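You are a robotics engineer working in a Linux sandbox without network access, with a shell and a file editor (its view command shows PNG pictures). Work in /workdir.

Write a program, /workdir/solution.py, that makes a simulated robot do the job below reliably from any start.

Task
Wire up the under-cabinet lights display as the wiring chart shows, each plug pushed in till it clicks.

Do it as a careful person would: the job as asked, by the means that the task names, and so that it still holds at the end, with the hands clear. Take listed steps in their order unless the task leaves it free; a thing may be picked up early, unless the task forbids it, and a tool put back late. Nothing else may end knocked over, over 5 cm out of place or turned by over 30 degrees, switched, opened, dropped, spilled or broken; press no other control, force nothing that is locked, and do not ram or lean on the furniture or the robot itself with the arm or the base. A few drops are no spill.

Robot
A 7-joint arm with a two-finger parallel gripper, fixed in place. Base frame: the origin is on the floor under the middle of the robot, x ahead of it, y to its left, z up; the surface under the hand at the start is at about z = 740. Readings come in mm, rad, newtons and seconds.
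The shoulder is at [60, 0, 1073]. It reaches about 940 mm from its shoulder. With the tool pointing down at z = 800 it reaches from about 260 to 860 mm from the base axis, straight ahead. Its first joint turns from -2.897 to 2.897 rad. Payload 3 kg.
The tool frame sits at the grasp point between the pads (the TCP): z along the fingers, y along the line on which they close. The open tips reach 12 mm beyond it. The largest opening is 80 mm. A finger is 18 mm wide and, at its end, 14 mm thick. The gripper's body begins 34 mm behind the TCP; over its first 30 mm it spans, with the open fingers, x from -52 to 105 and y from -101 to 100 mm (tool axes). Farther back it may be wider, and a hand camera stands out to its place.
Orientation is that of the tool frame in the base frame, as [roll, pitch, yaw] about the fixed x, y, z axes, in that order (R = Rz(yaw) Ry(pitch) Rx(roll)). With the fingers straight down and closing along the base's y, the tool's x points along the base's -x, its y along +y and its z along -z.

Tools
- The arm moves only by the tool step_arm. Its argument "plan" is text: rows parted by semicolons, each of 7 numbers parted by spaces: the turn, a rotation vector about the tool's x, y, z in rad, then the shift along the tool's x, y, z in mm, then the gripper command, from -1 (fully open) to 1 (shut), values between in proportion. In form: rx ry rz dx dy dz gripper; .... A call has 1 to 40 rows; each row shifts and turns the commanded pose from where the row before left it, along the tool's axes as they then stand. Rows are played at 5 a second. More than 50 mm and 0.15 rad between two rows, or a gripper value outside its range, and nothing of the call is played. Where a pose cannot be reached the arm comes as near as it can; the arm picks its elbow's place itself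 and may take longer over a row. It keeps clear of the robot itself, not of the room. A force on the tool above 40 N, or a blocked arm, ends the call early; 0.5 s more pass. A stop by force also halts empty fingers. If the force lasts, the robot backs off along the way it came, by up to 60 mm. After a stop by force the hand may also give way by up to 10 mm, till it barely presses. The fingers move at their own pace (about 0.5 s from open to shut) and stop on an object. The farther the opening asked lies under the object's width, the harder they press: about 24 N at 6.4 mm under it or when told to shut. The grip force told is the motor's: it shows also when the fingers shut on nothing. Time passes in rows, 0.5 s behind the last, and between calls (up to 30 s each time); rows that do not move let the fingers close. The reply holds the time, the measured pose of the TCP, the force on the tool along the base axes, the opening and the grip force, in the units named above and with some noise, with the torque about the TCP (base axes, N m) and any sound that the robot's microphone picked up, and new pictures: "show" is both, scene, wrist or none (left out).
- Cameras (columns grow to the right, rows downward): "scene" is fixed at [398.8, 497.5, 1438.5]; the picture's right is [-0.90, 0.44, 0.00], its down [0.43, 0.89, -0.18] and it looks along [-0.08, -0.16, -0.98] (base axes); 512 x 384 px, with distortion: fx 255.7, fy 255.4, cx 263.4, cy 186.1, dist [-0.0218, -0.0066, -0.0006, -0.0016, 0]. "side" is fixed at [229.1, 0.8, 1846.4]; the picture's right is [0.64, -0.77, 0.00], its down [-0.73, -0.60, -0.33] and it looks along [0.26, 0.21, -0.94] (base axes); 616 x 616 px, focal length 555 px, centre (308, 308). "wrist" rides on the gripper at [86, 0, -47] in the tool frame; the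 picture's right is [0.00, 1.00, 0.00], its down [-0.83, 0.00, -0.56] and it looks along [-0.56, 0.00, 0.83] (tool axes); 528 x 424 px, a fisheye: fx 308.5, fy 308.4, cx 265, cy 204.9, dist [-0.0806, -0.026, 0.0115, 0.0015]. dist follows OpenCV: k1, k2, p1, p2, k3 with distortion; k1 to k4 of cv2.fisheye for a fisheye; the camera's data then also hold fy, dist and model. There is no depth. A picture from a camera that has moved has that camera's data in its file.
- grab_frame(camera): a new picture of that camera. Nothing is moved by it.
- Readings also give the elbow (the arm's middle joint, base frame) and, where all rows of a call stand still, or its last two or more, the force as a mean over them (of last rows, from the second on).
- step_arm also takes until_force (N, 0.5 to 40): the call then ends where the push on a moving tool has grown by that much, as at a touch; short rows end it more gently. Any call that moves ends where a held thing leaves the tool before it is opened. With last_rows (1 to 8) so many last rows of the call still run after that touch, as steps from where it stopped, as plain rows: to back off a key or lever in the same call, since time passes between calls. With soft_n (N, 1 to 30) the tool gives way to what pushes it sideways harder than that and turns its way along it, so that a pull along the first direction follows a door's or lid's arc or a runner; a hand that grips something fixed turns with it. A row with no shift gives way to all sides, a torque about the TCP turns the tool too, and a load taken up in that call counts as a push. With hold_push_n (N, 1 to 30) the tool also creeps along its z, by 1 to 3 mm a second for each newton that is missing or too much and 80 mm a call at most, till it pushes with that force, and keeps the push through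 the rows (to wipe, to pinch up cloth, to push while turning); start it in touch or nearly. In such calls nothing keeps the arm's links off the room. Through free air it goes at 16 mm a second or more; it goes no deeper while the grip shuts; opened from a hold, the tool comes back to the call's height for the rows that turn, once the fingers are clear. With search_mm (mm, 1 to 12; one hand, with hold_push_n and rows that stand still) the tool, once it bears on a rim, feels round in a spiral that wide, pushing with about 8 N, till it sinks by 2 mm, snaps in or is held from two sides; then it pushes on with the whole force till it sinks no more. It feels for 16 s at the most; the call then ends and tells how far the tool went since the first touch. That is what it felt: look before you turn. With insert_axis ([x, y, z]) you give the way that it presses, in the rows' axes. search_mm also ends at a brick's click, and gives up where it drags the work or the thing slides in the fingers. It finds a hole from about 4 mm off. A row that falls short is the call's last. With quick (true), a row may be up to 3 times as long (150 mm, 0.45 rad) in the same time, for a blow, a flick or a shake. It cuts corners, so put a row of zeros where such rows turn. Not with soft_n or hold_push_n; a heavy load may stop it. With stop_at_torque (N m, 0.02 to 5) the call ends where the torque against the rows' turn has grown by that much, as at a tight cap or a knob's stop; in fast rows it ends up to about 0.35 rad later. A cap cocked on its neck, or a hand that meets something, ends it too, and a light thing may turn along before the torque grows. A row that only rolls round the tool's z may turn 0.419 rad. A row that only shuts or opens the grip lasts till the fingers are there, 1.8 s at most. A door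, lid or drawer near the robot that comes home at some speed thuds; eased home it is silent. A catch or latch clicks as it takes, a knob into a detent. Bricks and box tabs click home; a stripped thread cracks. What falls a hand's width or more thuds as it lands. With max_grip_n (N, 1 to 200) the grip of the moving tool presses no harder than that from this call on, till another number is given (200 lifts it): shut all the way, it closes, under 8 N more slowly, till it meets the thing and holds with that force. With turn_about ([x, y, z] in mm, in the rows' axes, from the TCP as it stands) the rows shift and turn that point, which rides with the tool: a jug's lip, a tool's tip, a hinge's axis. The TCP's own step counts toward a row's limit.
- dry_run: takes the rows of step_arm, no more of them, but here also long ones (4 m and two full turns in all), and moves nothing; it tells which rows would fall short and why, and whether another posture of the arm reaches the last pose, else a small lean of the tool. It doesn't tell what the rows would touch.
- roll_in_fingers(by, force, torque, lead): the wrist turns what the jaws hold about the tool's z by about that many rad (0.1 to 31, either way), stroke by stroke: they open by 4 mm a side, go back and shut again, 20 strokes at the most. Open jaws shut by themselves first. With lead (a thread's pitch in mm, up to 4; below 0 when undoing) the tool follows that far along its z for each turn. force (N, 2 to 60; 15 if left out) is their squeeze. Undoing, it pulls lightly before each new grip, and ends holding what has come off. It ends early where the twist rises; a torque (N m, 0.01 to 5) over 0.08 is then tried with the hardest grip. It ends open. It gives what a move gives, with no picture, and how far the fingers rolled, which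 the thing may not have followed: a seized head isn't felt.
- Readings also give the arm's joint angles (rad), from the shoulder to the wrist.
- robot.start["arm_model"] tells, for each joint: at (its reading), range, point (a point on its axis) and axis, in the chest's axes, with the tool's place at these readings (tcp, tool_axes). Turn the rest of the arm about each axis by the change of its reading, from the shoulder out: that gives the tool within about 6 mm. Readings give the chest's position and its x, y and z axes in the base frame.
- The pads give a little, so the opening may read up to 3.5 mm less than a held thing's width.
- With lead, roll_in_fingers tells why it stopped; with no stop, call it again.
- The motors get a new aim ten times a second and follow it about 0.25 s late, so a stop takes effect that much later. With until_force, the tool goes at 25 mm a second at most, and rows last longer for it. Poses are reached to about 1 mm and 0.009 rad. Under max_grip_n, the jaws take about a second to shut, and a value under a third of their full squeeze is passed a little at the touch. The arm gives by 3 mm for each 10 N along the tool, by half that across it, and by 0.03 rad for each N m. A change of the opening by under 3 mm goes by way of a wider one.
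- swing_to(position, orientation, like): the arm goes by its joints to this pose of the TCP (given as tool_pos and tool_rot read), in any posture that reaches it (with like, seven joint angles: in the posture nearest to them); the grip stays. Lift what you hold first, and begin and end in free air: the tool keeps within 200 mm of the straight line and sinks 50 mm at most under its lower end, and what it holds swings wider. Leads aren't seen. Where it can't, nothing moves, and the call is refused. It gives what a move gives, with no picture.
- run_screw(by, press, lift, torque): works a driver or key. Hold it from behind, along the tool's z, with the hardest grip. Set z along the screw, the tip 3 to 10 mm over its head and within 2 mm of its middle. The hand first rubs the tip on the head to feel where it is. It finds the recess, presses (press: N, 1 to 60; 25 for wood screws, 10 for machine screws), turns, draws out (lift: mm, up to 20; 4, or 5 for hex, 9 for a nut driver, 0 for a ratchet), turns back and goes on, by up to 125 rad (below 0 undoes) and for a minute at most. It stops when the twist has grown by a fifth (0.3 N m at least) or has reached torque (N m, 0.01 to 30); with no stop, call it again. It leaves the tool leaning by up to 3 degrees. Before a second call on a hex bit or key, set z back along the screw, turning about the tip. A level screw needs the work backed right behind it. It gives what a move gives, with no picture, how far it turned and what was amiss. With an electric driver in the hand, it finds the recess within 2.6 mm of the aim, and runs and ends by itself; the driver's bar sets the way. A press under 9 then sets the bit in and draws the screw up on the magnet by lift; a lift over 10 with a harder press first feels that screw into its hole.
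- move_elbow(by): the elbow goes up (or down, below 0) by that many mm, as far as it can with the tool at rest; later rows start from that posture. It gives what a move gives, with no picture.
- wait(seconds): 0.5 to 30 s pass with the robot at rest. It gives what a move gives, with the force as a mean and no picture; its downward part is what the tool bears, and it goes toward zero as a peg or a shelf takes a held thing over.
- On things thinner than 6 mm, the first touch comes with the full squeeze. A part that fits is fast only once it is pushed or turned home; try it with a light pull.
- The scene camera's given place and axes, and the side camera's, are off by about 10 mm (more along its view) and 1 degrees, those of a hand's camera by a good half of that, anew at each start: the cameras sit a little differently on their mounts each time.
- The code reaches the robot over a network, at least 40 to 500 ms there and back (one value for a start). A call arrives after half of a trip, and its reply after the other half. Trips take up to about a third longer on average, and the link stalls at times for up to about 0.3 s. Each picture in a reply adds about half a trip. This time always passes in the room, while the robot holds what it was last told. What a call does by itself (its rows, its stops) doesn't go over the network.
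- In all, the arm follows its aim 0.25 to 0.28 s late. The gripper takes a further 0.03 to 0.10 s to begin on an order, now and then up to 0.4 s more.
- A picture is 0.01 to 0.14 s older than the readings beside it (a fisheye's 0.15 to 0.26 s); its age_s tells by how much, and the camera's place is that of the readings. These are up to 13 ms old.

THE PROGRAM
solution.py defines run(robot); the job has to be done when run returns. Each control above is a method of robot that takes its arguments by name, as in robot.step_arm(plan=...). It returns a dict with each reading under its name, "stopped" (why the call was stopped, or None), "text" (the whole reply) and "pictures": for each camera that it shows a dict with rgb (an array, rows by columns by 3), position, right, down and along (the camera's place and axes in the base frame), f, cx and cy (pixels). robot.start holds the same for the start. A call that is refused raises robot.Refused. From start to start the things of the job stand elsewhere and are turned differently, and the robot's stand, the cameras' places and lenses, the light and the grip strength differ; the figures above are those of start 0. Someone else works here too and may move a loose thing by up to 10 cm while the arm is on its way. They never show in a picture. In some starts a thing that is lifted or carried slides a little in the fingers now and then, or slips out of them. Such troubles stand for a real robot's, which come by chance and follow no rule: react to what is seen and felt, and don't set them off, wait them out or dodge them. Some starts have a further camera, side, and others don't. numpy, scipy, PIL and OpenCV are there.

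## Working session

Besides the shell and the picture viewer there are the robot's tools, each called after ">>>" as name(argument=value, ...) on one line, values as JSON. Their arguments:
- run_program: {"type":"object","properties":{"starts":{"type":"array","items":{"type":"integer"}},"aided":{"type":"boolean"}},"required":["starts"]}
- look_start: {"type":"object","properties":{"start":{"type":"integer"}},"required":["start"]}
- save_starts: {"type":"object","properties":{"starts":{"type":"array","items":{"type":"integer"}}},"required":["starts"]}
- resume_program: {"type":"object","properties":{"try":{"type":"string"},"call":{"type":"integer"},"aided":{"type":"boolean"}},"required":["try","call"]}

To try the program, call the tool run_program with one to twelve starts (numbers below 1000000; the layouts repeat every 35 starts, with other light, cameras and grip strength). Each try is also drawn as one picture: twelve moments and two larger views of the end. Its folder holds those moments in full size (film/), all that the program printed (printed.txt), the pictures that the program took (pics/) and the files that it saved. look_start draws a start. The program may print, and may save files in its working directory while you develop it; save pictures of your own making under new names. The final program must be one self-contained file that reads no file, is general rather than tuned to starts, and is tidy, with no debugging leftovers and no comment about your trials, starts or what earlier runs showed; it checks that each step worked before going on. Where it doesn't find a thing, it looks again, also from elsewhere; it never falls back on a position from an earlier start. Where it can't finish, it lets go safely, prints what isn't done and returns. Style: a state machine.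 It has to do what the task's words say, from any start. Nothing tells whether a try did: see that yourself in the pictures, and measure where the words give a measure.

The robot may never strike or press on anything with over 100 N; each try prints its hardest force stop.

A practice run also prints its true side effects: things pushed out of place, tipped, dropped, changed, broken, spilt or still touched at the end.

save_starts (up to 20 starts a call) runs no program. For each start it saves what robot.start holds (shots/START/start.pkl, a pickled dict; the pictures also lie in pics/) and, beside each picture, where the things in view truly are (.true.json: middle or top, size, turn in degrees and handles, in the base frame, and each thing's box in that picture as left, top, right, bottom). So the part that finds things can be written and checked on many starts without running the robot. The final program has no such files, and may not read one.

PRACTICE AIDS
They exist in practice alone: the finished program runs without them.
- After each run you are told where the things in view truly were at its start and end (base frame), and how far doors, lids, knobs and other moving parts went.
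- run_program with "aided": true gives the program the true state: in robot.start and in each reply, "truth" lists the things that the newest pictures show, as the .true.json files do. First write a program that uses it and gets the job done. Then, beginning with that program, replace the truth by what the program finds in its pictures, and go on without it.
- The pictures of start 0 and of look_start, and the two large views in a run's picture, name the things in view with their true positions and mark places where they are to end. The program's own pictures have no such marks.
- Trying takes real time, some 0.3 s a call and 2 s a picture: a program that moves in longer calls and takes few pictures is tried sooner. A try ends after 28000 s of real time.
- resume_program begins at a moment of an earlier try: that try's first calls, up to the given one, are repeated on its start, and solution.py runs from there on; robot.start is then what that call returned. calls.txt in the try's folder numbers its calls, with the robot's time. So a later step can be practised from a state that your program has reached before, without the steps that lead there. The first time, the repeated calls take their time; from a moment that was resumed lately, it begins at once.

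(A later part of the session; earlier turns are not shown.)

>>> run_program(starts=[518944,642083,896066,534137,518283,582514,673764,217890,211875,922101,587227,545725])

```text
start 518944: the program ran to its end; ended at 781 s after 480 calls; force stops 0; side effects: none; picture: runs/030_start518944/film.png
truly, at the start (base frame, mm): black lead middle [383.0, 430.0, 743.0]; black plug middle [411.0, 324.0, 746.0], turned 176.0 degrees; black plug middle [339.0, 329.0, 746.0], turned 176.0 degrees; green lead middle [681.0, 471.0, 743.0]; green plug middle [680.0, 362.0, 746.0], turned 160.0 degrees; green plug middle [612.0, 387.0, 746.0], turned 160.0 degrees; red lead middle [642.0, -383.0, 743.0]; red plug middle [550.0, -324.0, 746.0], turned 38.0 degrees; red plug middle [607.0, -280.0, 746.0], turned 38.0 degrees; yellow lead middle [458.0, 513.0, 744.0]; yellow plug middle [463.0, 404.0, 746.0], turned 163.0 degrees; yellow plug middle [394.0, 424.0, 747.0], turned 162.0 degrees; blue lead middle [295.0, -339.0, 743.0]; blue plug middle [318.0, -232.0, 746.0], turned -32.0 degrees; blue plug middle [379.0, -270.0, 746.0], turned -32.0 degrees; wiring chart middle [706.0, 32.0, 873.0], turned -87.0 degrees
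truly, at the end (base frame, mm): black lead middle [366.0, 243.0, 763.0]; black plug middle [466.0, 275.0, 785.0], turned -90.0 degrees; black plug middle [466.0, 212.0, 785.0], turned -90.0 degrees; green lead middle [366.0, 134.0, 763.0]; green plug middle [466.0, 162.0, 785.0], turned -90.0 degrees; green plug middle [466.0, 108.0, 785.0], turned -90.0 degrees; red lead middle [382.0, -47.0, 762.0]; red plug middle [466.0, 63.0, 785.0], turned -90.0 degrees; red plug middle [466.0, -154.0, 785.0], turned -90.0 degrees; yellow lead middle [367.0, -35.0, 762.0]; yellow plug middle [466.0, 18.0, 785.0], turned -90.0 degrees; yellow plug middle [466.0, -88.0, 785.0], turned -90.0 degrees; blue lead middle [377.0, -124.0, 762.0]; blue plug middle [466.0, -27.0, 785.0], turned -90.0 degrees; blue plug middle [466.0, -220.0, 785.0], turned -90.0 degrees; wiring chart middle [706.0, 32.0, 873.0], turned -87.0 degrees
Done: all leads are plugged in as the chart shows.

start 642083: the program ran to its end; ended at 859 s after 514 calls; force stops 0; side effects: none; picture: runs/030_start642083/film.png
truly, at the start (base frame, mm): black lead middle [394.0, 347.0, 743.0]; black plug middle [421.0, 241.0, 746.0], turned 175.0 degrees; black plug middle [349.0, 247.0, 746.0], turned 175.0 degrees; green lead middle [601.0, 270.0, 743.0]; green plug middle [655.0, 175.0, 746.0], turned -170.0 degrees; green plug middle [584.0, 162.0, 746.0], turned -170.0 degrees; red lead middle [561.0, -580.0, 743.0]; red plug middle [514.0, -482.0, 746.0], turned 6.0 degrees; red plug middle [586.0, -474.0, 746.0], turned 6.0 degrees; yellow lead middle [319.0, 190.0, 743.0]; yellow plug middle [340.0, 76.0, 746.0], turned 156.0 degrees; yellow plug middle [274.0, 105.0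, 746.0], turned 156.0 degrees; blue lead middle [370.0, -569.0, 743.0]; blue plug middle [304.0, -482.0, 746.0], turned 18.0 degrees; blue plug middle [372.0, -460.0, 746.0], turned 18.0 degrees; wiring chart middle [711.0, -126.0, 873.0], turned -74.0 degrees
truly, at the end (base frame, mm): black lead middle [316.0, 92.0, 763.0]; black plug middle [416.0, 125.0, 785.0], turned -90.0 degrees; black plug middle [416.0, 61.0, 785.0], turned -90.0 degrees; green lead middle [316.0, -17.0, 763.0]; green plug middle [416.0, 12.0, 785.0], turned -90.0 degrees; green plug middle [416.0, -42.0, 785.0], turned -90.0 degrees; red lead middle [332.0, -204.0, 764.0]; red plug middle [416.0, -87.0, 785.0], turned -90.0 degrees; red plug middle [416.0, -304.0, 785.0], turned -90.0 degrees; yellow lead middle [322.0, -206.0, 762.0]; yellow plug middle [416.0, -132.0, 785.0], turned -90.0 degrees; yellow plug middle [416.0, -238.0, 785.0], turned -90.0 degrees; blue lead middle [327.0, -275.0, 761.0]; blue plug middle [415.0, -177.0, 784.0], turned -90.0 degrees; blue plug middle [416.0, -370.0, 785.0], turned -90.0 degrees; wiring chart middle [711.0, -126.0, 873.0], turned -74.0 degrees
Done: all leads are plugged in as the chart shows.

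start 896066: the program ran to its end; ended at 721 s after 489 calls; force stops 0; side effects: none; picture: runs/030_start896066/film.png
truly, at the start (base frame, mm): black lead middle [395.0, 306.0, 743.0]; black plug middle [449.0, 211.0, 746.0], turned -169.0 degrees; black plug middle [378.0, 198.0, 746.0], turned -169.0 degrees; green lead middle [606.0, 264.0, 743.0]; green plug middle [645.0, 162.0, 746.0], turned -178.0 degrees; green plug middle [573.0, 160.0, 746.0], turned -178.0 degrees; red lead middle [558.0, -590.0, 743.0]; red plug middle [539.0, -483.0, 746.0], turned -9.0 degrees; red plug middle [610.0, -495.0, 746.0], turned -9.0 degrees; yellow lead middle [271.0, 136.0, 743.0]; yellow plug middle [317.0, 36.0, 746.0], turned -175.0 degrees; yellow plug middle [245.0, 30.0, 746.0], turned -175.0 degrees; blue lead middle [345.0, -501.0, 743.0]; blue plug middle [318.0, -395.0, 746.0], turned -5.0 degrees; blue plug middle [390.0, -402.0, 746.0], turned -5.0 degrees
truly, at the end (base frame, mm): black lead middle [316.0, 41.0, 763.0]; black plug middle [416.0, 75.0, 785.0], turned -90.0 degrees; black plug middle [416.0, 12.0, 785.0], turned -90.0 degrees; green lead middle [316.0, -63.0, 762.0]; green plug middle [416.0, -39.0, 785.0], turned -90.0 degrees; green plug middle [416.0, -92.0, 785.0], turned -90.0 degrees; red lead middle [329.0, -247.0, 765.0]; red plug middle [416.0, -137.0, 785.0], turned -89.0 degrees; red plug middle [415.0, -354.0, 784.0], turned -90.0 degrees; yellow lead middle [330.0, -233.0, 764.0]; yellow plug middle [416.0, -288.0, 785.0], turned -90.0 degrees; yellow plug middle [416.0, -182.0, 785.0], turned -90.0 degrees; blue lead middle [327.0, -324.0, 761.0]; blue plug middle [416.0, -227.0, 784.0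], turned -90.0 degrees; blue plug middle [416.0, -420.0, 785.0], turned -90.0 degrees; wiring chart middle [662.0, -224.0, 873.0], turned -91.0 degrees
Done: all leads are plugged in as the chart shows.

start 534137: the program ran to its end; ended at 688 s after 439 calls; force stops 0; side effects: none; picture: runs/030_start534137/film.png
truly, at the start (base frame, mm): black lead middle [70.0, 636.0, 743.0]; black plug middle [160.0, 575.0, 746.0], turned -143.0 degrees; black plug middle [103.0, 532.0, 746.0], turned -143.0 degrees; green lead middle [126.0, 734.0, 743.0]; green plug middle [229.0, 698.0, 746.0], turned -129.0 degrees; green plug middle [184.0, 642.0, 746.0], turned -129.0 degrees; red lead middle [808.0, 48.0, 743.0]; red plug middle [742.0, 136.0, 746.0], turned 18.0 degrees; red plug middle [811.0, 158.0, 746.0], turned 18.0 degrees; yellow lead middle [133.0, 460.0, 743.0]; yellow plug middle [234.0, 413.0, 746.0], turned -137.0 degrees; yellow plug middle [182.0, 364.0, 746.0], turned -137.0 degrees; blue lead middle [697.0, 6.0, 743.0]; blue plug middle [590.0, 26.0, 746.0], turned 60.0 degrees; blue plug middle [626.0, 88.0, 746.0], turned 60.0 degrees; wiring chart middle [541.0, 554.0, 873.0], turned -43.0 degrees
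truly, at the end (base frame, mm): black lead middle [194.0, 395.0, 763.0]; black plug middle [241.0, 488.0, 785.0], turned -45.0 degrees; black plug middle [286.0, 444.0, 785.0], turned -45.0 degrees; green lead middle [271.0, 318.0, 763.0]; green plug middle [321.0, 408.0, 785.0], turned -45.0 degrees; green plug middle [359.0, 370.0, 785.0], turned -45.0 degrees; red lead middle [408.0, 202.0, 762.0]; red plug middle [391.0, 338.0, 785.0], turned -45.0 degrees; red plug middle [544.0, 185.0, 785.0], turned -45.0 degrees; yellow lead middle [395.0, 196.0, 763.0]; yellow plug middle [423.0, 307.0, 785.0], turned -45.0 degrees; yellow plug middle [498.0, 232.0, 785.0], turned -45.0 degrees; blue lead middle [459.0, 144.0, 763.0]; blue plug middle [455.0, 275.0, 785.0], turned -45.0 degrees; blue plug middle [591.0, 138.0, 785.0], turned -45.0 degrees; wiring chart middle [541.0, 554.0, 873.0], turned -43.0 degrees
Done: all leads are plugged in as the chart shows.

start 518283: the program ran to its end; ended at 693 s after 456 calls; force stops 0; side effects: none; picture: runs/030_start518283/film.png
truly, at the start (base frame, mm): black lead middle [90.0, 700.0, 743.0]; black plug middle [190.0, 654.0, 746.0], turned -134.0 degrees; black plug middle [139.0, 603.0, 747.0], turned -134.0 degrees; green lead middle [283.0, 744.0, 743.0]; green plug middle [391.0, 759.0, 746.0], turned -101.0 degrees; green plug middle [377.0, 688.0, 746.0], turned -101.0 degrees; red lead middle [824.0, 154.0, 743.0]; red plug middle [718.0, 178.0, 746.0], turned 58.0 degrees; red plug middle [756.0, 239.0, 746.0], turned 58.0 degrees; yellow lead middle [151.0, 594.0, 743.0]; yellow plug middle [219.0, 509.0, 746.0], turned -160.0 degrees; yellow plug middle [152.0, 485.0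, 746.0], turned -160.0 degrees; blue lead middle [583.0, 128.0, 743.0]; blue plug middle [474.0, 129.0, 746.0], turned 70.0 degrees; blue plug middle [498.0, 197.0, 746.0], turned 70.0 degrees
truly, at the end (base frame, mm): black lead middle [193.0, 466.0, 763.0]; black plug middle [241.0, 559.0, 785.0], turned -46.0 degrees; black plug middle [286.0, 514.0, 785.0], turned -45.0 degrees; green lead middle [272.0, 387.0, 763.0]; green plug middle [321.0, 479.0, 785.0], turned -45.0 degrees; green plug middle [359.0, 441.0, 785.0], turned -45.0 degrees; red lead middle [408.0, 273.0, 762.0]; red plug middle [391.0, 409.0, 785.0], turned -45.0 degrees; red plug middle [544.0, 256.0, 785.0], turned -45.0 degrees; yellow lead middle [390.0, 271.0, 763.0]; yellow plug middle [423.0, 377.0, 785.0], turned -45.0 degrees; yellow plug middle [498.0, 302.0, 785.0], turned -45.0 degrees; blue lead middle [459.0, 215.0, 763.0]; blue plug middle [455.0, 345.0, 785.0], turned -45.0 degrees; blue plug middle [591.0, 209.0, 785.0], turned -45.0 degrees; wiring chart middle [691.0, 518.0, 873.0], turned -45.0 degrees
Done: all leads are plugged in as the chart shows.

start 582514: the program ran to its end; ended at 688 s after 467 calls; force stops 0; side effects: none; picture: runs/030_start582514/film.png
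truly, at the start (base frame, mm): black lead middle [420.0, 227.0, 743.0]; black plug middle [387.0, 123.0, 746.0], turned 143.0 degrees; black plug middle [329.0, 166.0, 746.0], turned 143.0 degrees; green lead middle [611.0, 346.0, 743.0]; green plug middle [630.0, 238.0, 746.0], turned 171.0 degrees; green plug middle [559.0, 250.0, 746.0], turned 171.0 degrees; red lead middle [656.0, -516.0, 743.0]; red plug middle [574.0, -444.0, 746.0], turned 30.0 degrees; red plug middle [636.0, -408.0, 746.0], turned 30.0 degrees; yellow lead middle [332.0, 364.0, 743.0]; yellow plug middle [356.0, 257.0, 746.0], turned 173.0 degrees; yellow plug middle [285.0, 266.0, 746.0], turned 173.0 degrees; blue lead middle [447.0, -480.0, 743.0]; blue plug middle [379.0, -395.0, 746.0], turned 19.0 degrees; blue plug middle [447.0, -371.0, 746.0], turned 19.0 degrees; wiring chart middle [712.0, -133.0, 873.0], turned -95.0 degrees
truly, at the end (base frame, mm): black lead middle [366.0, 141.0, 763.0]; black plug middle [466.0, 175.0, 785.0], turned -90.0 degrees; black plug middle [466.0, 112.0, 785.0], turned -90.0 degrees; green lead middle [366.0, 37.0, 763.0]; green plug middle [466.0, 62.0, 785.0], turned -90.0 degrees; green plug middle [466.0, 8.0, 785.0], turned -90.0 degrees; red lead middle [382.0, -147.0, 762.0]; red plug middle [466.0, -37.0, 785.0], turned -90.0 degrees; red plug middle [466.0, -254.0, 785.0], turned -90.0 degrees; yellow lead middle [367.0, -136.0, 763.0]; yellow plug middle [466.0, -82.0, 785.0], turned -90.0 degrees; yellow plug middle [466.0, -188.0, 785.0], turned -90.0 degrees; blue lead middle [377.0, -223.0, 762.0]; blue plug middle [466.0, -127.0, 785.0], turned -90.0 degrees; blue plug middle [466.0, -320.0, 785.0], turned -90.0 degrees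; wiring chart middle [712.0, -133.0, 873.0], turned -95.0 degrees
Done: all leads are plugged in as the chart shows.

start 673764: the program ran to its end; ended at 708 s after 495 calls; force stops 0; side effects: none; picture: runs/030_start673764/film.png
truly, at the start (base frame, mm): black lead middle [381.0, 337.0, 745.0]; black plug middle [357.0, 229.0, 746.0], turned 145.0 degrees; black plug middle [297.0, 270.0, 746.0], turned 145.0 degrees; green lead middle [649.0, 505.0, 743.0]; green plug middle [701.0, 409.0, 746.0], turned -171.0 degrees; green plug middle [629.0, 397.0, 746.0], turned -171.0 degrees; red lead middle [517.0, -465.0, 743.0]; red plug middle [475.0, -364.0, 747.0], turned 3.0 degrees; red plug middle [547.0, -360.0, 746.0], turned 3.0 degrees; yellow lead middle [322.0, 454.0, 743.0]; yellow plug middle [374.0, 358.0, 746.0], turned -171.0 degrees; yellow plug middle [303.0, 347.0, 746.0], turned -171.0 degrees; blue lead middle [459.0, -344.0, 743.0]; blue plug middle [381.0, -268.0, 746.0], turned 27.0 degrees; blue plug middle [445.0, -236.0, 746.0], turned 27.0 degrees
truly, at the end (base frame, mm): black lead middle [366.0, 237.0, 762.0]; black plug middle [466.0, 275.0, 785.0], turned -90.0 degrees; black plug middle [465.0, 211.0, 784.0], turned -90.0 degrees; green lead middle [366.0, 136.0, 762.0]; green plug middle [466.0, 161.0, 785.0], turned -90.0 degrees; green plug middle [466.0, 108.0, 785.0], turned -90.0 degrees; red lead middle [384.0, -57.0, 763.0]; red plug middle [466.0, 63.0, 785.0], turned -89.0 degrees; red plug middle [466.0, -154.0, 785.0], turned -89.0 degrees; yellow lead middle [379.0, -35.0, 766.0]; yellow plug middle [466.0, -88.0, 785.0], turned -90.0 degrees; yellow plug middle [466.0,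 18.0, 785.0], turned -90.0 degrees; blue lead middle [383.0, -106.0, 763.0]; blue plug middle [466.0, -27.0, 785.0], turned -89.0 degrees; blue plug middle [466.0, -220.0, 785.0], turned -90.0 degrees; wiring chart middle [712.0, -41.0, 873.0], turned -100.0 degrees
Done: all leads are plugged in as the chart shows.

start 217890: the program ran to its end; ended at 708 s after 460 calls; force stops 0; side effects: none; picture: runs/030_start217890/film.png
truly, at the start (base frame, mm): black lead middle [435.0, 344.0, 743.0]; black plug middle [464.0, 245.0, 746.0], turned 171.0 degrees; black plug middle [388.0, 239.0, 746.0], turned 176.0 degrees; green lead middle [663.0, 515.0, 743.0]; green plug middle [725.0, 426.0, 746.0], turned -165.0 degrees; green plug middle [656.0, 406.0, 746.0], turned -165.0 degrees; red lead middle [666.0, -404.0, 743.0]; red plug middle [615.0, -308.0, 746.0], turned 9.0 degrees; red plug middle [686.0, -297.0, 746.0], turned 9.0 degrees; yellow lead middle [438.0, 414.0, 744.0]; yellow plug middle [427.0, 307.0, 746.0], turned 157.0 degrees; yellow plug middle [380.0, 326.0, 746.0], turned 165.0 degrees; blue lead middle [409.0, -281.0, 743.0]; blue plug middle [397.0, -172.0, 746.0], turned -13.0 degrees; blue plug middle [467.0, -189.0, 746.0], turned -13.0 degrees; wiring chart middle [770.0, 102.0, 873.0], turned -106.0 degrees
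truly, at the end (base frame, mm): black lead middle [416.0, 242.0, 763.0]; black plug middle [516.0, 275.0, 785.0], turned -90.0 degrees; black plug middle [516.0, 212.0, 785.0], turned -90.0 degrees; green lead middle [416.0, 137.0, 763.0]; green plug middle [516.0, 162.0, 785.0], turned -90.0 degrees; green plug middle [516.0, 108.0, 785.0], turned -90.0 degrees; red lead middle [432.0, -47.0, 762.0]; red plug middle [516.0, 63.0, 785.0], turned -90.0 degrees; red plug middle [516.0, -154.0, 785.0], turned -90.0 degrees; yellow lead middle [417.0, -36.0, 763.0]; yellow plug middle [516.0, 18.0, 785.0], turned -90.0 degrees; yellow plug middle [516.0, -88.0, 785.0], turned -90.0 degrees; blue lead middle [427.0, -123.0, 762.0]; blue plug middle [516.0, -27.0, 785.0], turned -90.0 degrees; blue plug middle [516.0, -220.0, 785.0], turned -90.0 degrees; wiring chart middle [770.0, 102.0, 873.0], turned -106.0 degrees
Done: all leads are plugged in as the chart shows.

start 211875: the program ran to its end; ended at 711 s after 466 calls; force stops 0; side effects: none; picture: runs/030_start211875/film.png
truly, at the start (base frame, mm): black lead middle [156.0, 649.0, 743.0]; black plug middle [249.0, 591.0, 746.0], turned -141.0 degrees; black plug middle [192.0, 546.0, 746.0], turned -141.0 degrees; green lead middle [304.0, 738.0, 743.0]; green plug middle [373.0, 653.0, 746.0], turned -160.0 degrees; green plug middle [306.0, 629.0, 746.0], turned -160.0 degrees; red lead middle [853.0, 23.0, 743.0]; red plug middle [763.0, 85.0, 746.0], turned 36.0 degrees; red plug middle [821.0, 128.0, 746.0], turned 36.0 degrees; yellow lead middle [146.0, 440.0, 743.0]; yellow plug middle [255.0, 425.0, 746.0], turned -117.0 degrees; yellow plug middle [221.0, 361.0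, 746.0], turned -117.0 degrees; blue lead middle [650.0, -13.0, 743.0]; blue plug middle [562.0, 51.0, 746.0], turned 34.0 degrees; blue plug middle [622.0, 92.0, 746.0], turned 34.0 degrees
truly, at the end (base frame, mm): black lead middle [265.0, 395.0, 763.0]; black plug middle [312.0, 488.0, 785.0], turned -45.0 degrees; black plug middle [357.0, 443.0, 785.0], turned -45.0 degrees; green lead middle [341.0, 318.0, 763.0]; green plug middle [392.0, 408.0, 785.0], turned -45.0 degrees; green plug middle [430.0, 370.0, 785.0], turned -45.0 degrees; red lead middle [479.0, 202.0, 762.0]; red plug middle [462.0, 338.0, 785.0], turned -45.0 degrees; red plug middle [615.0, 185.0, 785.0], turned -45.0 degrees; yellow lead middle [462.0, 198.0, 762.0]; yellow plug middle [493.0, 306.0, 785.0], turned -45.0 degrees; yellow plug middle [568.0, 231.0, 785.0], turned -44.0 degrees; blue lead middle [530.0, 144.0, 763.0]; blue plug middle [525.0, 275.0, 785.0], turned -45.0 degrees; blue plug middle [662.0, 138.0, 785.0], turned -45.0 degrees; wiring chart middle [703.0, 391.0, 873.0], turned -48.0 degrees
Done: all leads are plugged in as the chart shows.

start 922101: the program ran to its end; ended at 664 s after 445 calls; force stops 0; side effects: none; picture: runs/030_start922101/film.png
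truly, at the start (base frame, mm): black lead middle [90.0, 684.0, 743.0]; black plug middle [155.0, 597.0, 746.0], turned -162.0 degrees; black plug middle [87.0, 575.0, 746.0], turned -162.0 degrees; green lead middle [133.0, 776.0, 743.0]; green plug middle [242.0, 782.0, 746.0], turned -106.0 degrees; green plug middle [223.0, 713.0, 746.0], turned -106.0 degrees; red lead middle [801.0, 81.0, 743.0]; red plug middle [700.0, 121.0, 746.0], turned 50.0 degrees; red plug middle [746.0, 175.0, 746.0], turned 50.0 degrees; yellow lead middle [143.0, 472.0, 743.0]; yellow plug middle [196.0, 377.0, 746.0], turned -170.0 degrees; yellow plug middle [125.0, 365.0, 746.0], turned -170.0 degrees; blue lead middle [626.0, -47.0, 743.0]; blue plug middle [551.0, 32.0, 746.0], turned 24.0 degrees; blue plug middle [617.0, 61.0, 746.0], turned 24.0 degrees; wiring chart middle [552.0, 626.0, 873.0], turned -52.0 degrees
truly, at the end (base frame, mm): black lead middle [158.0, 430.0, 762.0]; black plug middle [206.0, 524.0, 785.0], turned -45.0 degrees; black plug middle [250.0, 479.0, 785.0], turned -45.0 degrees; green lead middle [235.0, 353.0, 763.0]; green plug middle [286.0, 444.0, 785.0], turned -45.0 degrees; green plug middle [324.0, 406.0, 785.0], turned -45.0 degrees; red lead middle [373.0, 237.0, 762.0]; red plug middle [356.0, 374.0, 785.0], turned -45.0 degrees; red plug middle [509.0, 220.0, 785.0], turned -45.0 degrees; yellow lead middle [356.0, 235.0, 763.0]; yellow plug middle [387.0, 342.0, 785.0], turned -45.0 degrees; yellow plug middle [462.0, 267.0, 785.0], turned -45.0 degrees; blue lead middle [424.0, 179.0, 763.0]; blue plug middle [419.0, 310.0, 784.0], turned -45.0 degrees; blue plug middle [556.0, 173.0, 785.0], turned -45.0 degrees; wiring chart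 middle [552.0, 626.0, 873.0], turned -52.0 degrees
Done: all leads are plugged in as the chart shows.

start 587227: the program ran to its end; ended at 810 s after 571 calls; force stops 0; side effects: none; picture: runs/030_start587227/film.png
truly, at the start (base frame, mm): black lead middle [528.0, 309.0, 744.0]; black plug middle [563.0, 206.0, 746.0], turned -180.0 degrees; black plug middle [492.0, 205.0, 747.0], turned 179.0 degrees; green lead middle [547.0, 328.0, 743.0]; green plug middle [594.0, 228.0, 746.0], turned -172.0 degrees; green plug middle [522.0, 222.0, 746.0], turned -178.0 degrees; red lead middle [359.0, -523.0, 743.0]; red plug middle [325.0, -419.0, 746.0], turned -1.0 degrees; red plug middle [397.0, -420.0, 746.0], turned -1.0 degrees; yellow lead middle [457.0, 268.0, 743.0]; yellow plug middle [430.0, 162.0, 746.0], turned 146.0 degrees; yellow plug middle [370.0, 202.0, 746.0], turned 146.0 degrees; blue lead middle [391.0, -591.0, 744.0]; blue plug middle [355.0, -488.0, 747.0], turned 0.0 degrees; blue plug middle [427.0, -489.0, 746.0], turned 0.0 degrees; wiring chart middle [691.0, -102.0, 873.0], turned -80.0 degrees
truly, at the end (base frame, mm): black lead middle [366.0, 43.0, 763.0]; black plug middle [466.0, 75.0, 785.0], turned -90.0 degrees; black plug middle [466.0, 11.0, 785.0], turned -90.0 degrees; green lead middle [366.0, -64.0, 764.0]; green plug middle [466.0, -39.0, 785.0], turned -90.0 degrees; green plug middle [466.0, -92.0, 785.0], turned -90.0 degrees; red lead middle [381.0, -247.0, 762.0]; red plug middle [465.0, -137.0, 784.0], turned -90.0 degrees; red plug middle [466.0, -354.0, 785.0], turned -90.0 degrees; yellow lead middle [367.0, -236.0, 762.0]; yellow plug middle [466.0, -182.0, 785.0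], turned -90.0 degrees; yellow plug middle [466.0, -288.0, 784.0], turned -90.0 degrees; blue lead middle [377.0, -327.0, 765.0]; blue plug middle [466.0, -227.0, 785.0], turned -90.0 degrees; blue plug middle [466.0, -420.0, 785.0], turned -90.0 degrees; wiring chart middle [691.0, -102.0, 873.0], turned -80.0 degrees
Done: all leads are plugged in as the chart shows.

start 545725: the program ran to its end; ended at 698 s after 445 calls; force stops 0; side effects: none; picture: runs/030_start545725/film.png
truly, at the start (base frame, mm): black lead middle [255.0, 227.0, 743.0]; black plug middle [339.0, 158.0, 746.0], turned -149.0 degrees; black plug middle [277.0, 121.0, 746.0], turned -149.0 degrees; green lead middle [555.0, 310.0, 743.0]; green plug middle [592.0, 208.0, 746.0], turned -179.0 degrees; green plug middle [520.0, 207.0, 746.0], turned -179.0 degrees; red lead middle [492.0, -556.0, 743.0]; red plug middle [429.0, -467.0, 746.0], turned 16.0 degrees; red plug middle [498.0, -447.0, 746.0], turned 16.0 degrees; yellow lead middle [271.0, 330.0, 744.0]; yellow plug middle [322.0, 234.0, 746.0], turned -172.0 degrees; yellow plug middle [251.0, 222.0, 747.0], turned -171.0 degrees; blue lead middle [361.0, -495.0, 743.0]; blue plug middle [321.0, -394.0, 746.0], turned 2.0 degrees; blue plug middle [392.0, -391.0, 746.0], turned 2.0 degrees; wiring chart middle [645.0, -176.0, 873.0], turned -81.0 degrees
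truly, at the end (base frame, mm): black lead middle [316.0, 141.0, 763.0]; black plug middle [416.0, 175.0, 785.0], turned -90.0 degrees; black plug middle [416.0, 111.0, 785.0], turned -90.0 degrees; green lead middle [316.0, 36.0, 763.0]; green plug middle [416.0, 61.0, 785.0], turned -90.0 degrees; green plug middle [416.0, 8.0, 785.0], turned -90.0 degrees; red lead middle [332.0, -147.0, 761.0]; red plug middle [416.0, -37.0, 785.0], turned -90.0 degrees; red plug middle [416.0, -254.0, 785.0], turned -90.0 degrees; yellow lead middle [329.0, -134.0, 765.0]; yellow plug middle [416.0, -188.0, 785.0], turned -90.0 degrees; yellow plug middle [416.0, -82.0, 785.0], turned -90.0 degrees; blue lead middle [327.0, -222.0, 763.0]; blue plug middle [416.0, -127.0, 785.0], turned -90.0 degrees; blue plug middle [416.0, -320.0, 785.0], turned -90.0 degrees; wiring chart middle [645.0, -176.0, 873.0], turned -81.0 degrees
Done: all leads are plugged in as the chart shows.
```

```bash
cd /workdir && sed -n '1,3p;95,112p' runs/030_start587227/calls.txt | cut -c1-200; ls runs/030_start587227/film; cat runs/030_*/printed.txt | sort | uniq -c; cat dev/calls.py
```

```text
1 0.1 s grab_frame
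2 0.9 s dry_run
3 4.1 s step_arm
95 131.3 s step_arm
96 131.4 s dry_run
97 134.6 s step_arm
98 135.4 s step_arm
99 136.2 s step_arm
100 136.9 s step_arm
101 141.2 s step_arm
102 142.2 s step_arm
103 143.4 s step_arm
104 143.5 s dry_run
105 145.9 s step_arm
106 147.0 s step_arm
107 147.1 s grab_frame
108 147.5 s dry_run
109 149.3 s step_arm
110 150.1 s step_arm
111 150.1 s grab_frame
112 156.1 s dry_run
00_0s.png
01_29s.png
02_52s.png
03_92s.png
04_135s.png
05_191s.png
06_237s.png
07_341s.png
08_475s.png
09_624s.png
10_693s.png
11_810s.png
     12 Done: all leads are plugged in as the chart shows.
import sys,pickle,numpy as np
np.set_printoptions(precision=1,suppress=True,linewidth=200)
L=pickle.load(open(f'/workdir/runs/{sys.argv[1]}/log.pkl','rb')); t0,t1=map(float,sys.argv[2:4])
p,R=L['D']
for i,(st,n,k,r) in enumerate(L['calls']):
    if t0<=r['t']<=t1: print(r['t'],st,n if n!='step_arm' else '',k,(np.array(r['tool_pos'])-p)@R,'F',np.array(r['wrist_force'])@R,'T',np.array(r['wrist_torque'])@R,'w',r['gripper_width'],'q',np.round(r['joint angles'],2).tolist(),(r['stopped'] or '')[:60])
```

```bash
cd /workdir && python3 - <<'E'
import glob,cv2,numpy as np
ims=[]
for d in sorted(glob.glob('runs/030_*')):
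    im=cv2.imread(d+'/film.png')[600:830,710:1210].copy()
    cv2.putText(im,d[14:],(2,222),0,0.6,(0,0,255),2); ims.append(im)
cv2.imwrite('v/a.png',np.vstack([np.hstack(ims[i:i+3]) for i in range(0,12,3)]))
E
```

```text
(no output)
```

View /workdir/v/a.png

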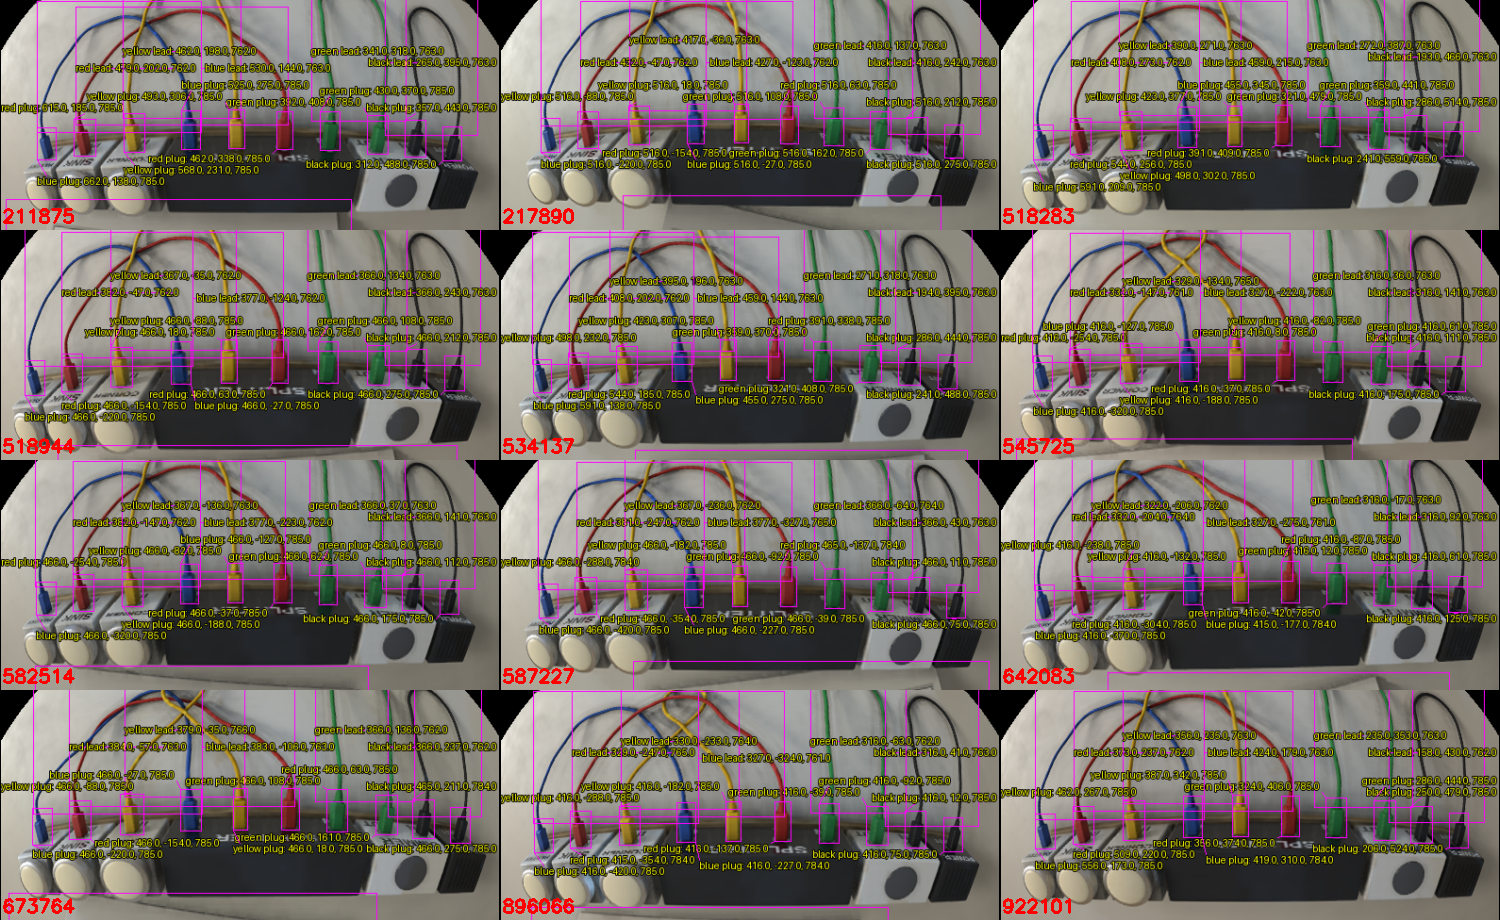

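View /workdir/runs/030_start587227/film.png

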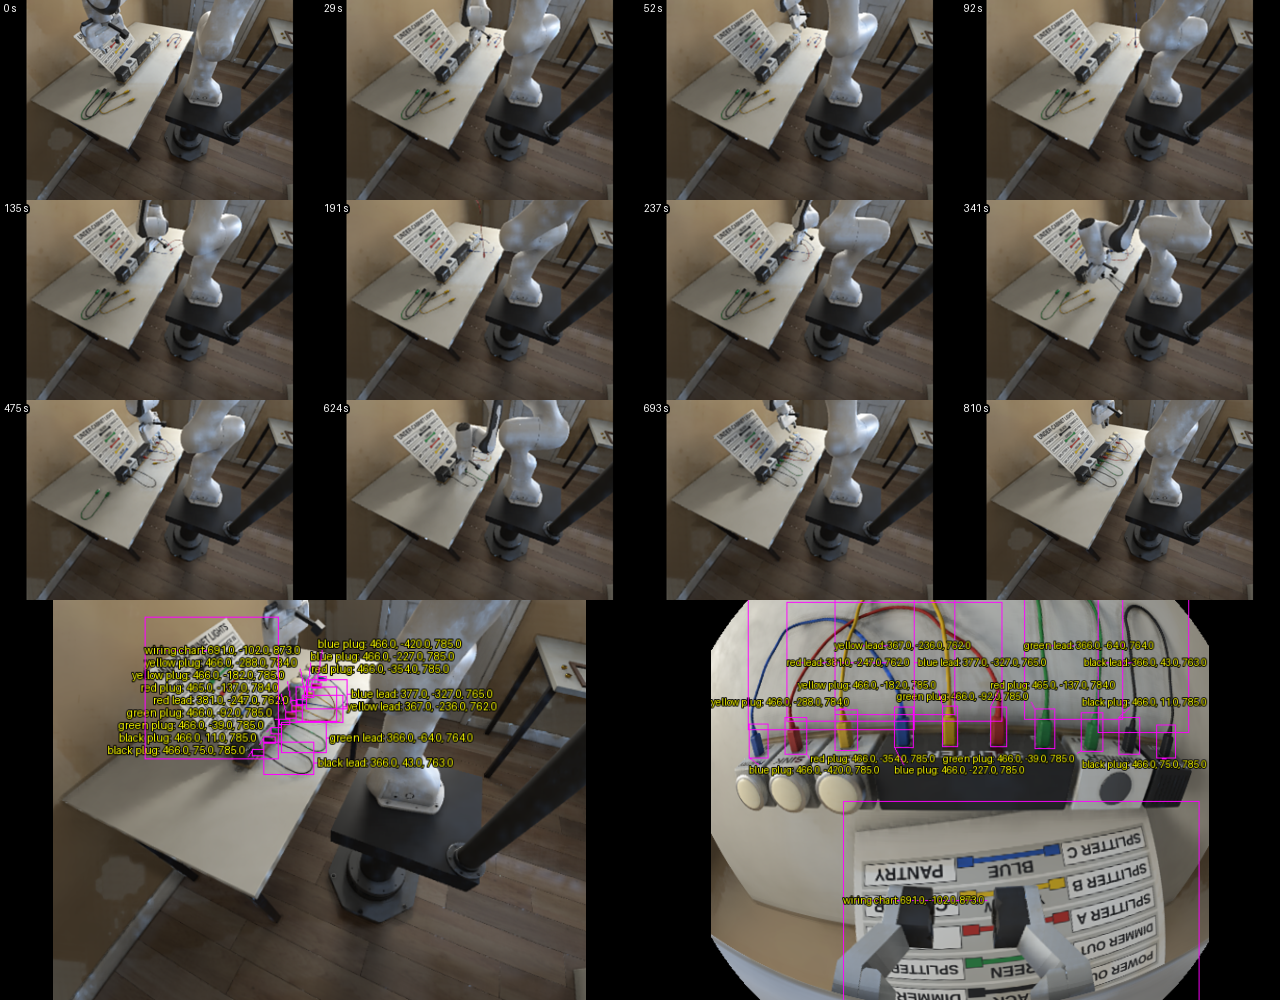

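```bash
cd /workdir && for d in runs/030_*; do echo $(basename $d) $(awk '{print $4}' $d/calls.txt | sort | uniq -c | tr -s ' \n' ' ') long: $(awk '{if($2-t>9.5&&$4=="step_arm")printf "%d:%.0f ",$1,$2-t; t=$2}' $d/calls.txt); done; cmp solution.py runs/030_start587227/solution.py && echo same; python3 - <<'E'
import glob,cv2,numpy as np
fs=sorted(glob.glob('runs/030_start587227/pics/*wrist.png'))[14:62]
ims=[]
for f in fs:
    im=cv2.resize(cv2.imread(f)[::-1,::-1],(198,159),interpolation=cv2.INTER_AREA); cv2.putText(im,f[-13:-10],(2,14),0,0.5,(255,0,255),2); ims.append(im)
ims+=[ims[0]*0]*(-len(ims)%8)
cv2.imwrite('v/b.png',np.vstack([np.hstack(ims[i:i+8]) for i in range(0,len(ims),8)]))
E
```

```text
030_start211875 79 dry_run 63 grab_frame 321 step_arm 3 swing_to long:
030_start217890 80 dry_run 63 grab_frame 315 step_arm 2 swing_to long:
030_start518283 77 dry_run 61 grab_frame 315 step_arm 3 swing_to long:
030_start518944 83 dry_run 65 grab_frame 327 step_arm 5 swing_to long:
030_start534137 78 dry_run 61 grab_frame 296 step_arm 4 swing_to long:
030_start545725 77 dry_run 61 grab_frame 304 step_arm 3 swing_to long:
030_start582514 78 dry_run 63 grab_frame 324 step_arm 2 swing_to long:
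030_start587227 112 dry_run 75 grab_frame 380 step_arm 4 swing_to long:
030_start642083 86 dry_run 70 grab_frame 355 step_arm 3 swing_to long:
030_start673764 86 dry_run 70 grab_frame 337 step_arm 2 swing_to long:
030_start896066 84 dry_run 68 grab_frame 334 step_arm 3 swing_to long: 274:10
030_start922101 75 dry_run 59 grab_frame 308 step_arm 3 swing_to long:
same
```

View /workdir/v/b.png

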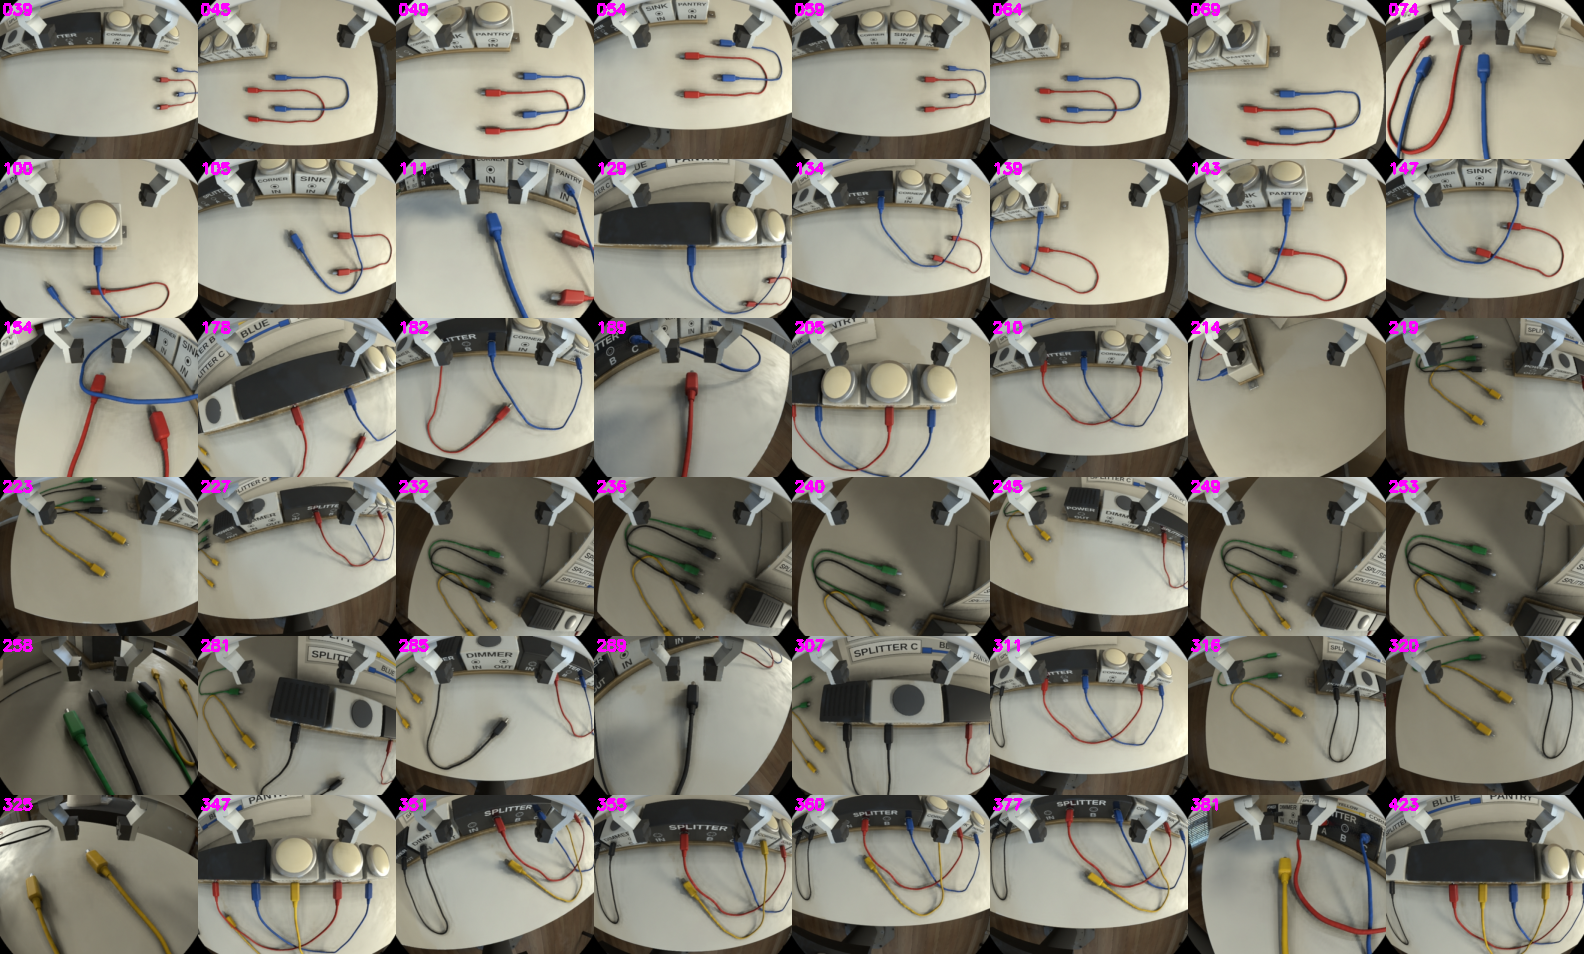

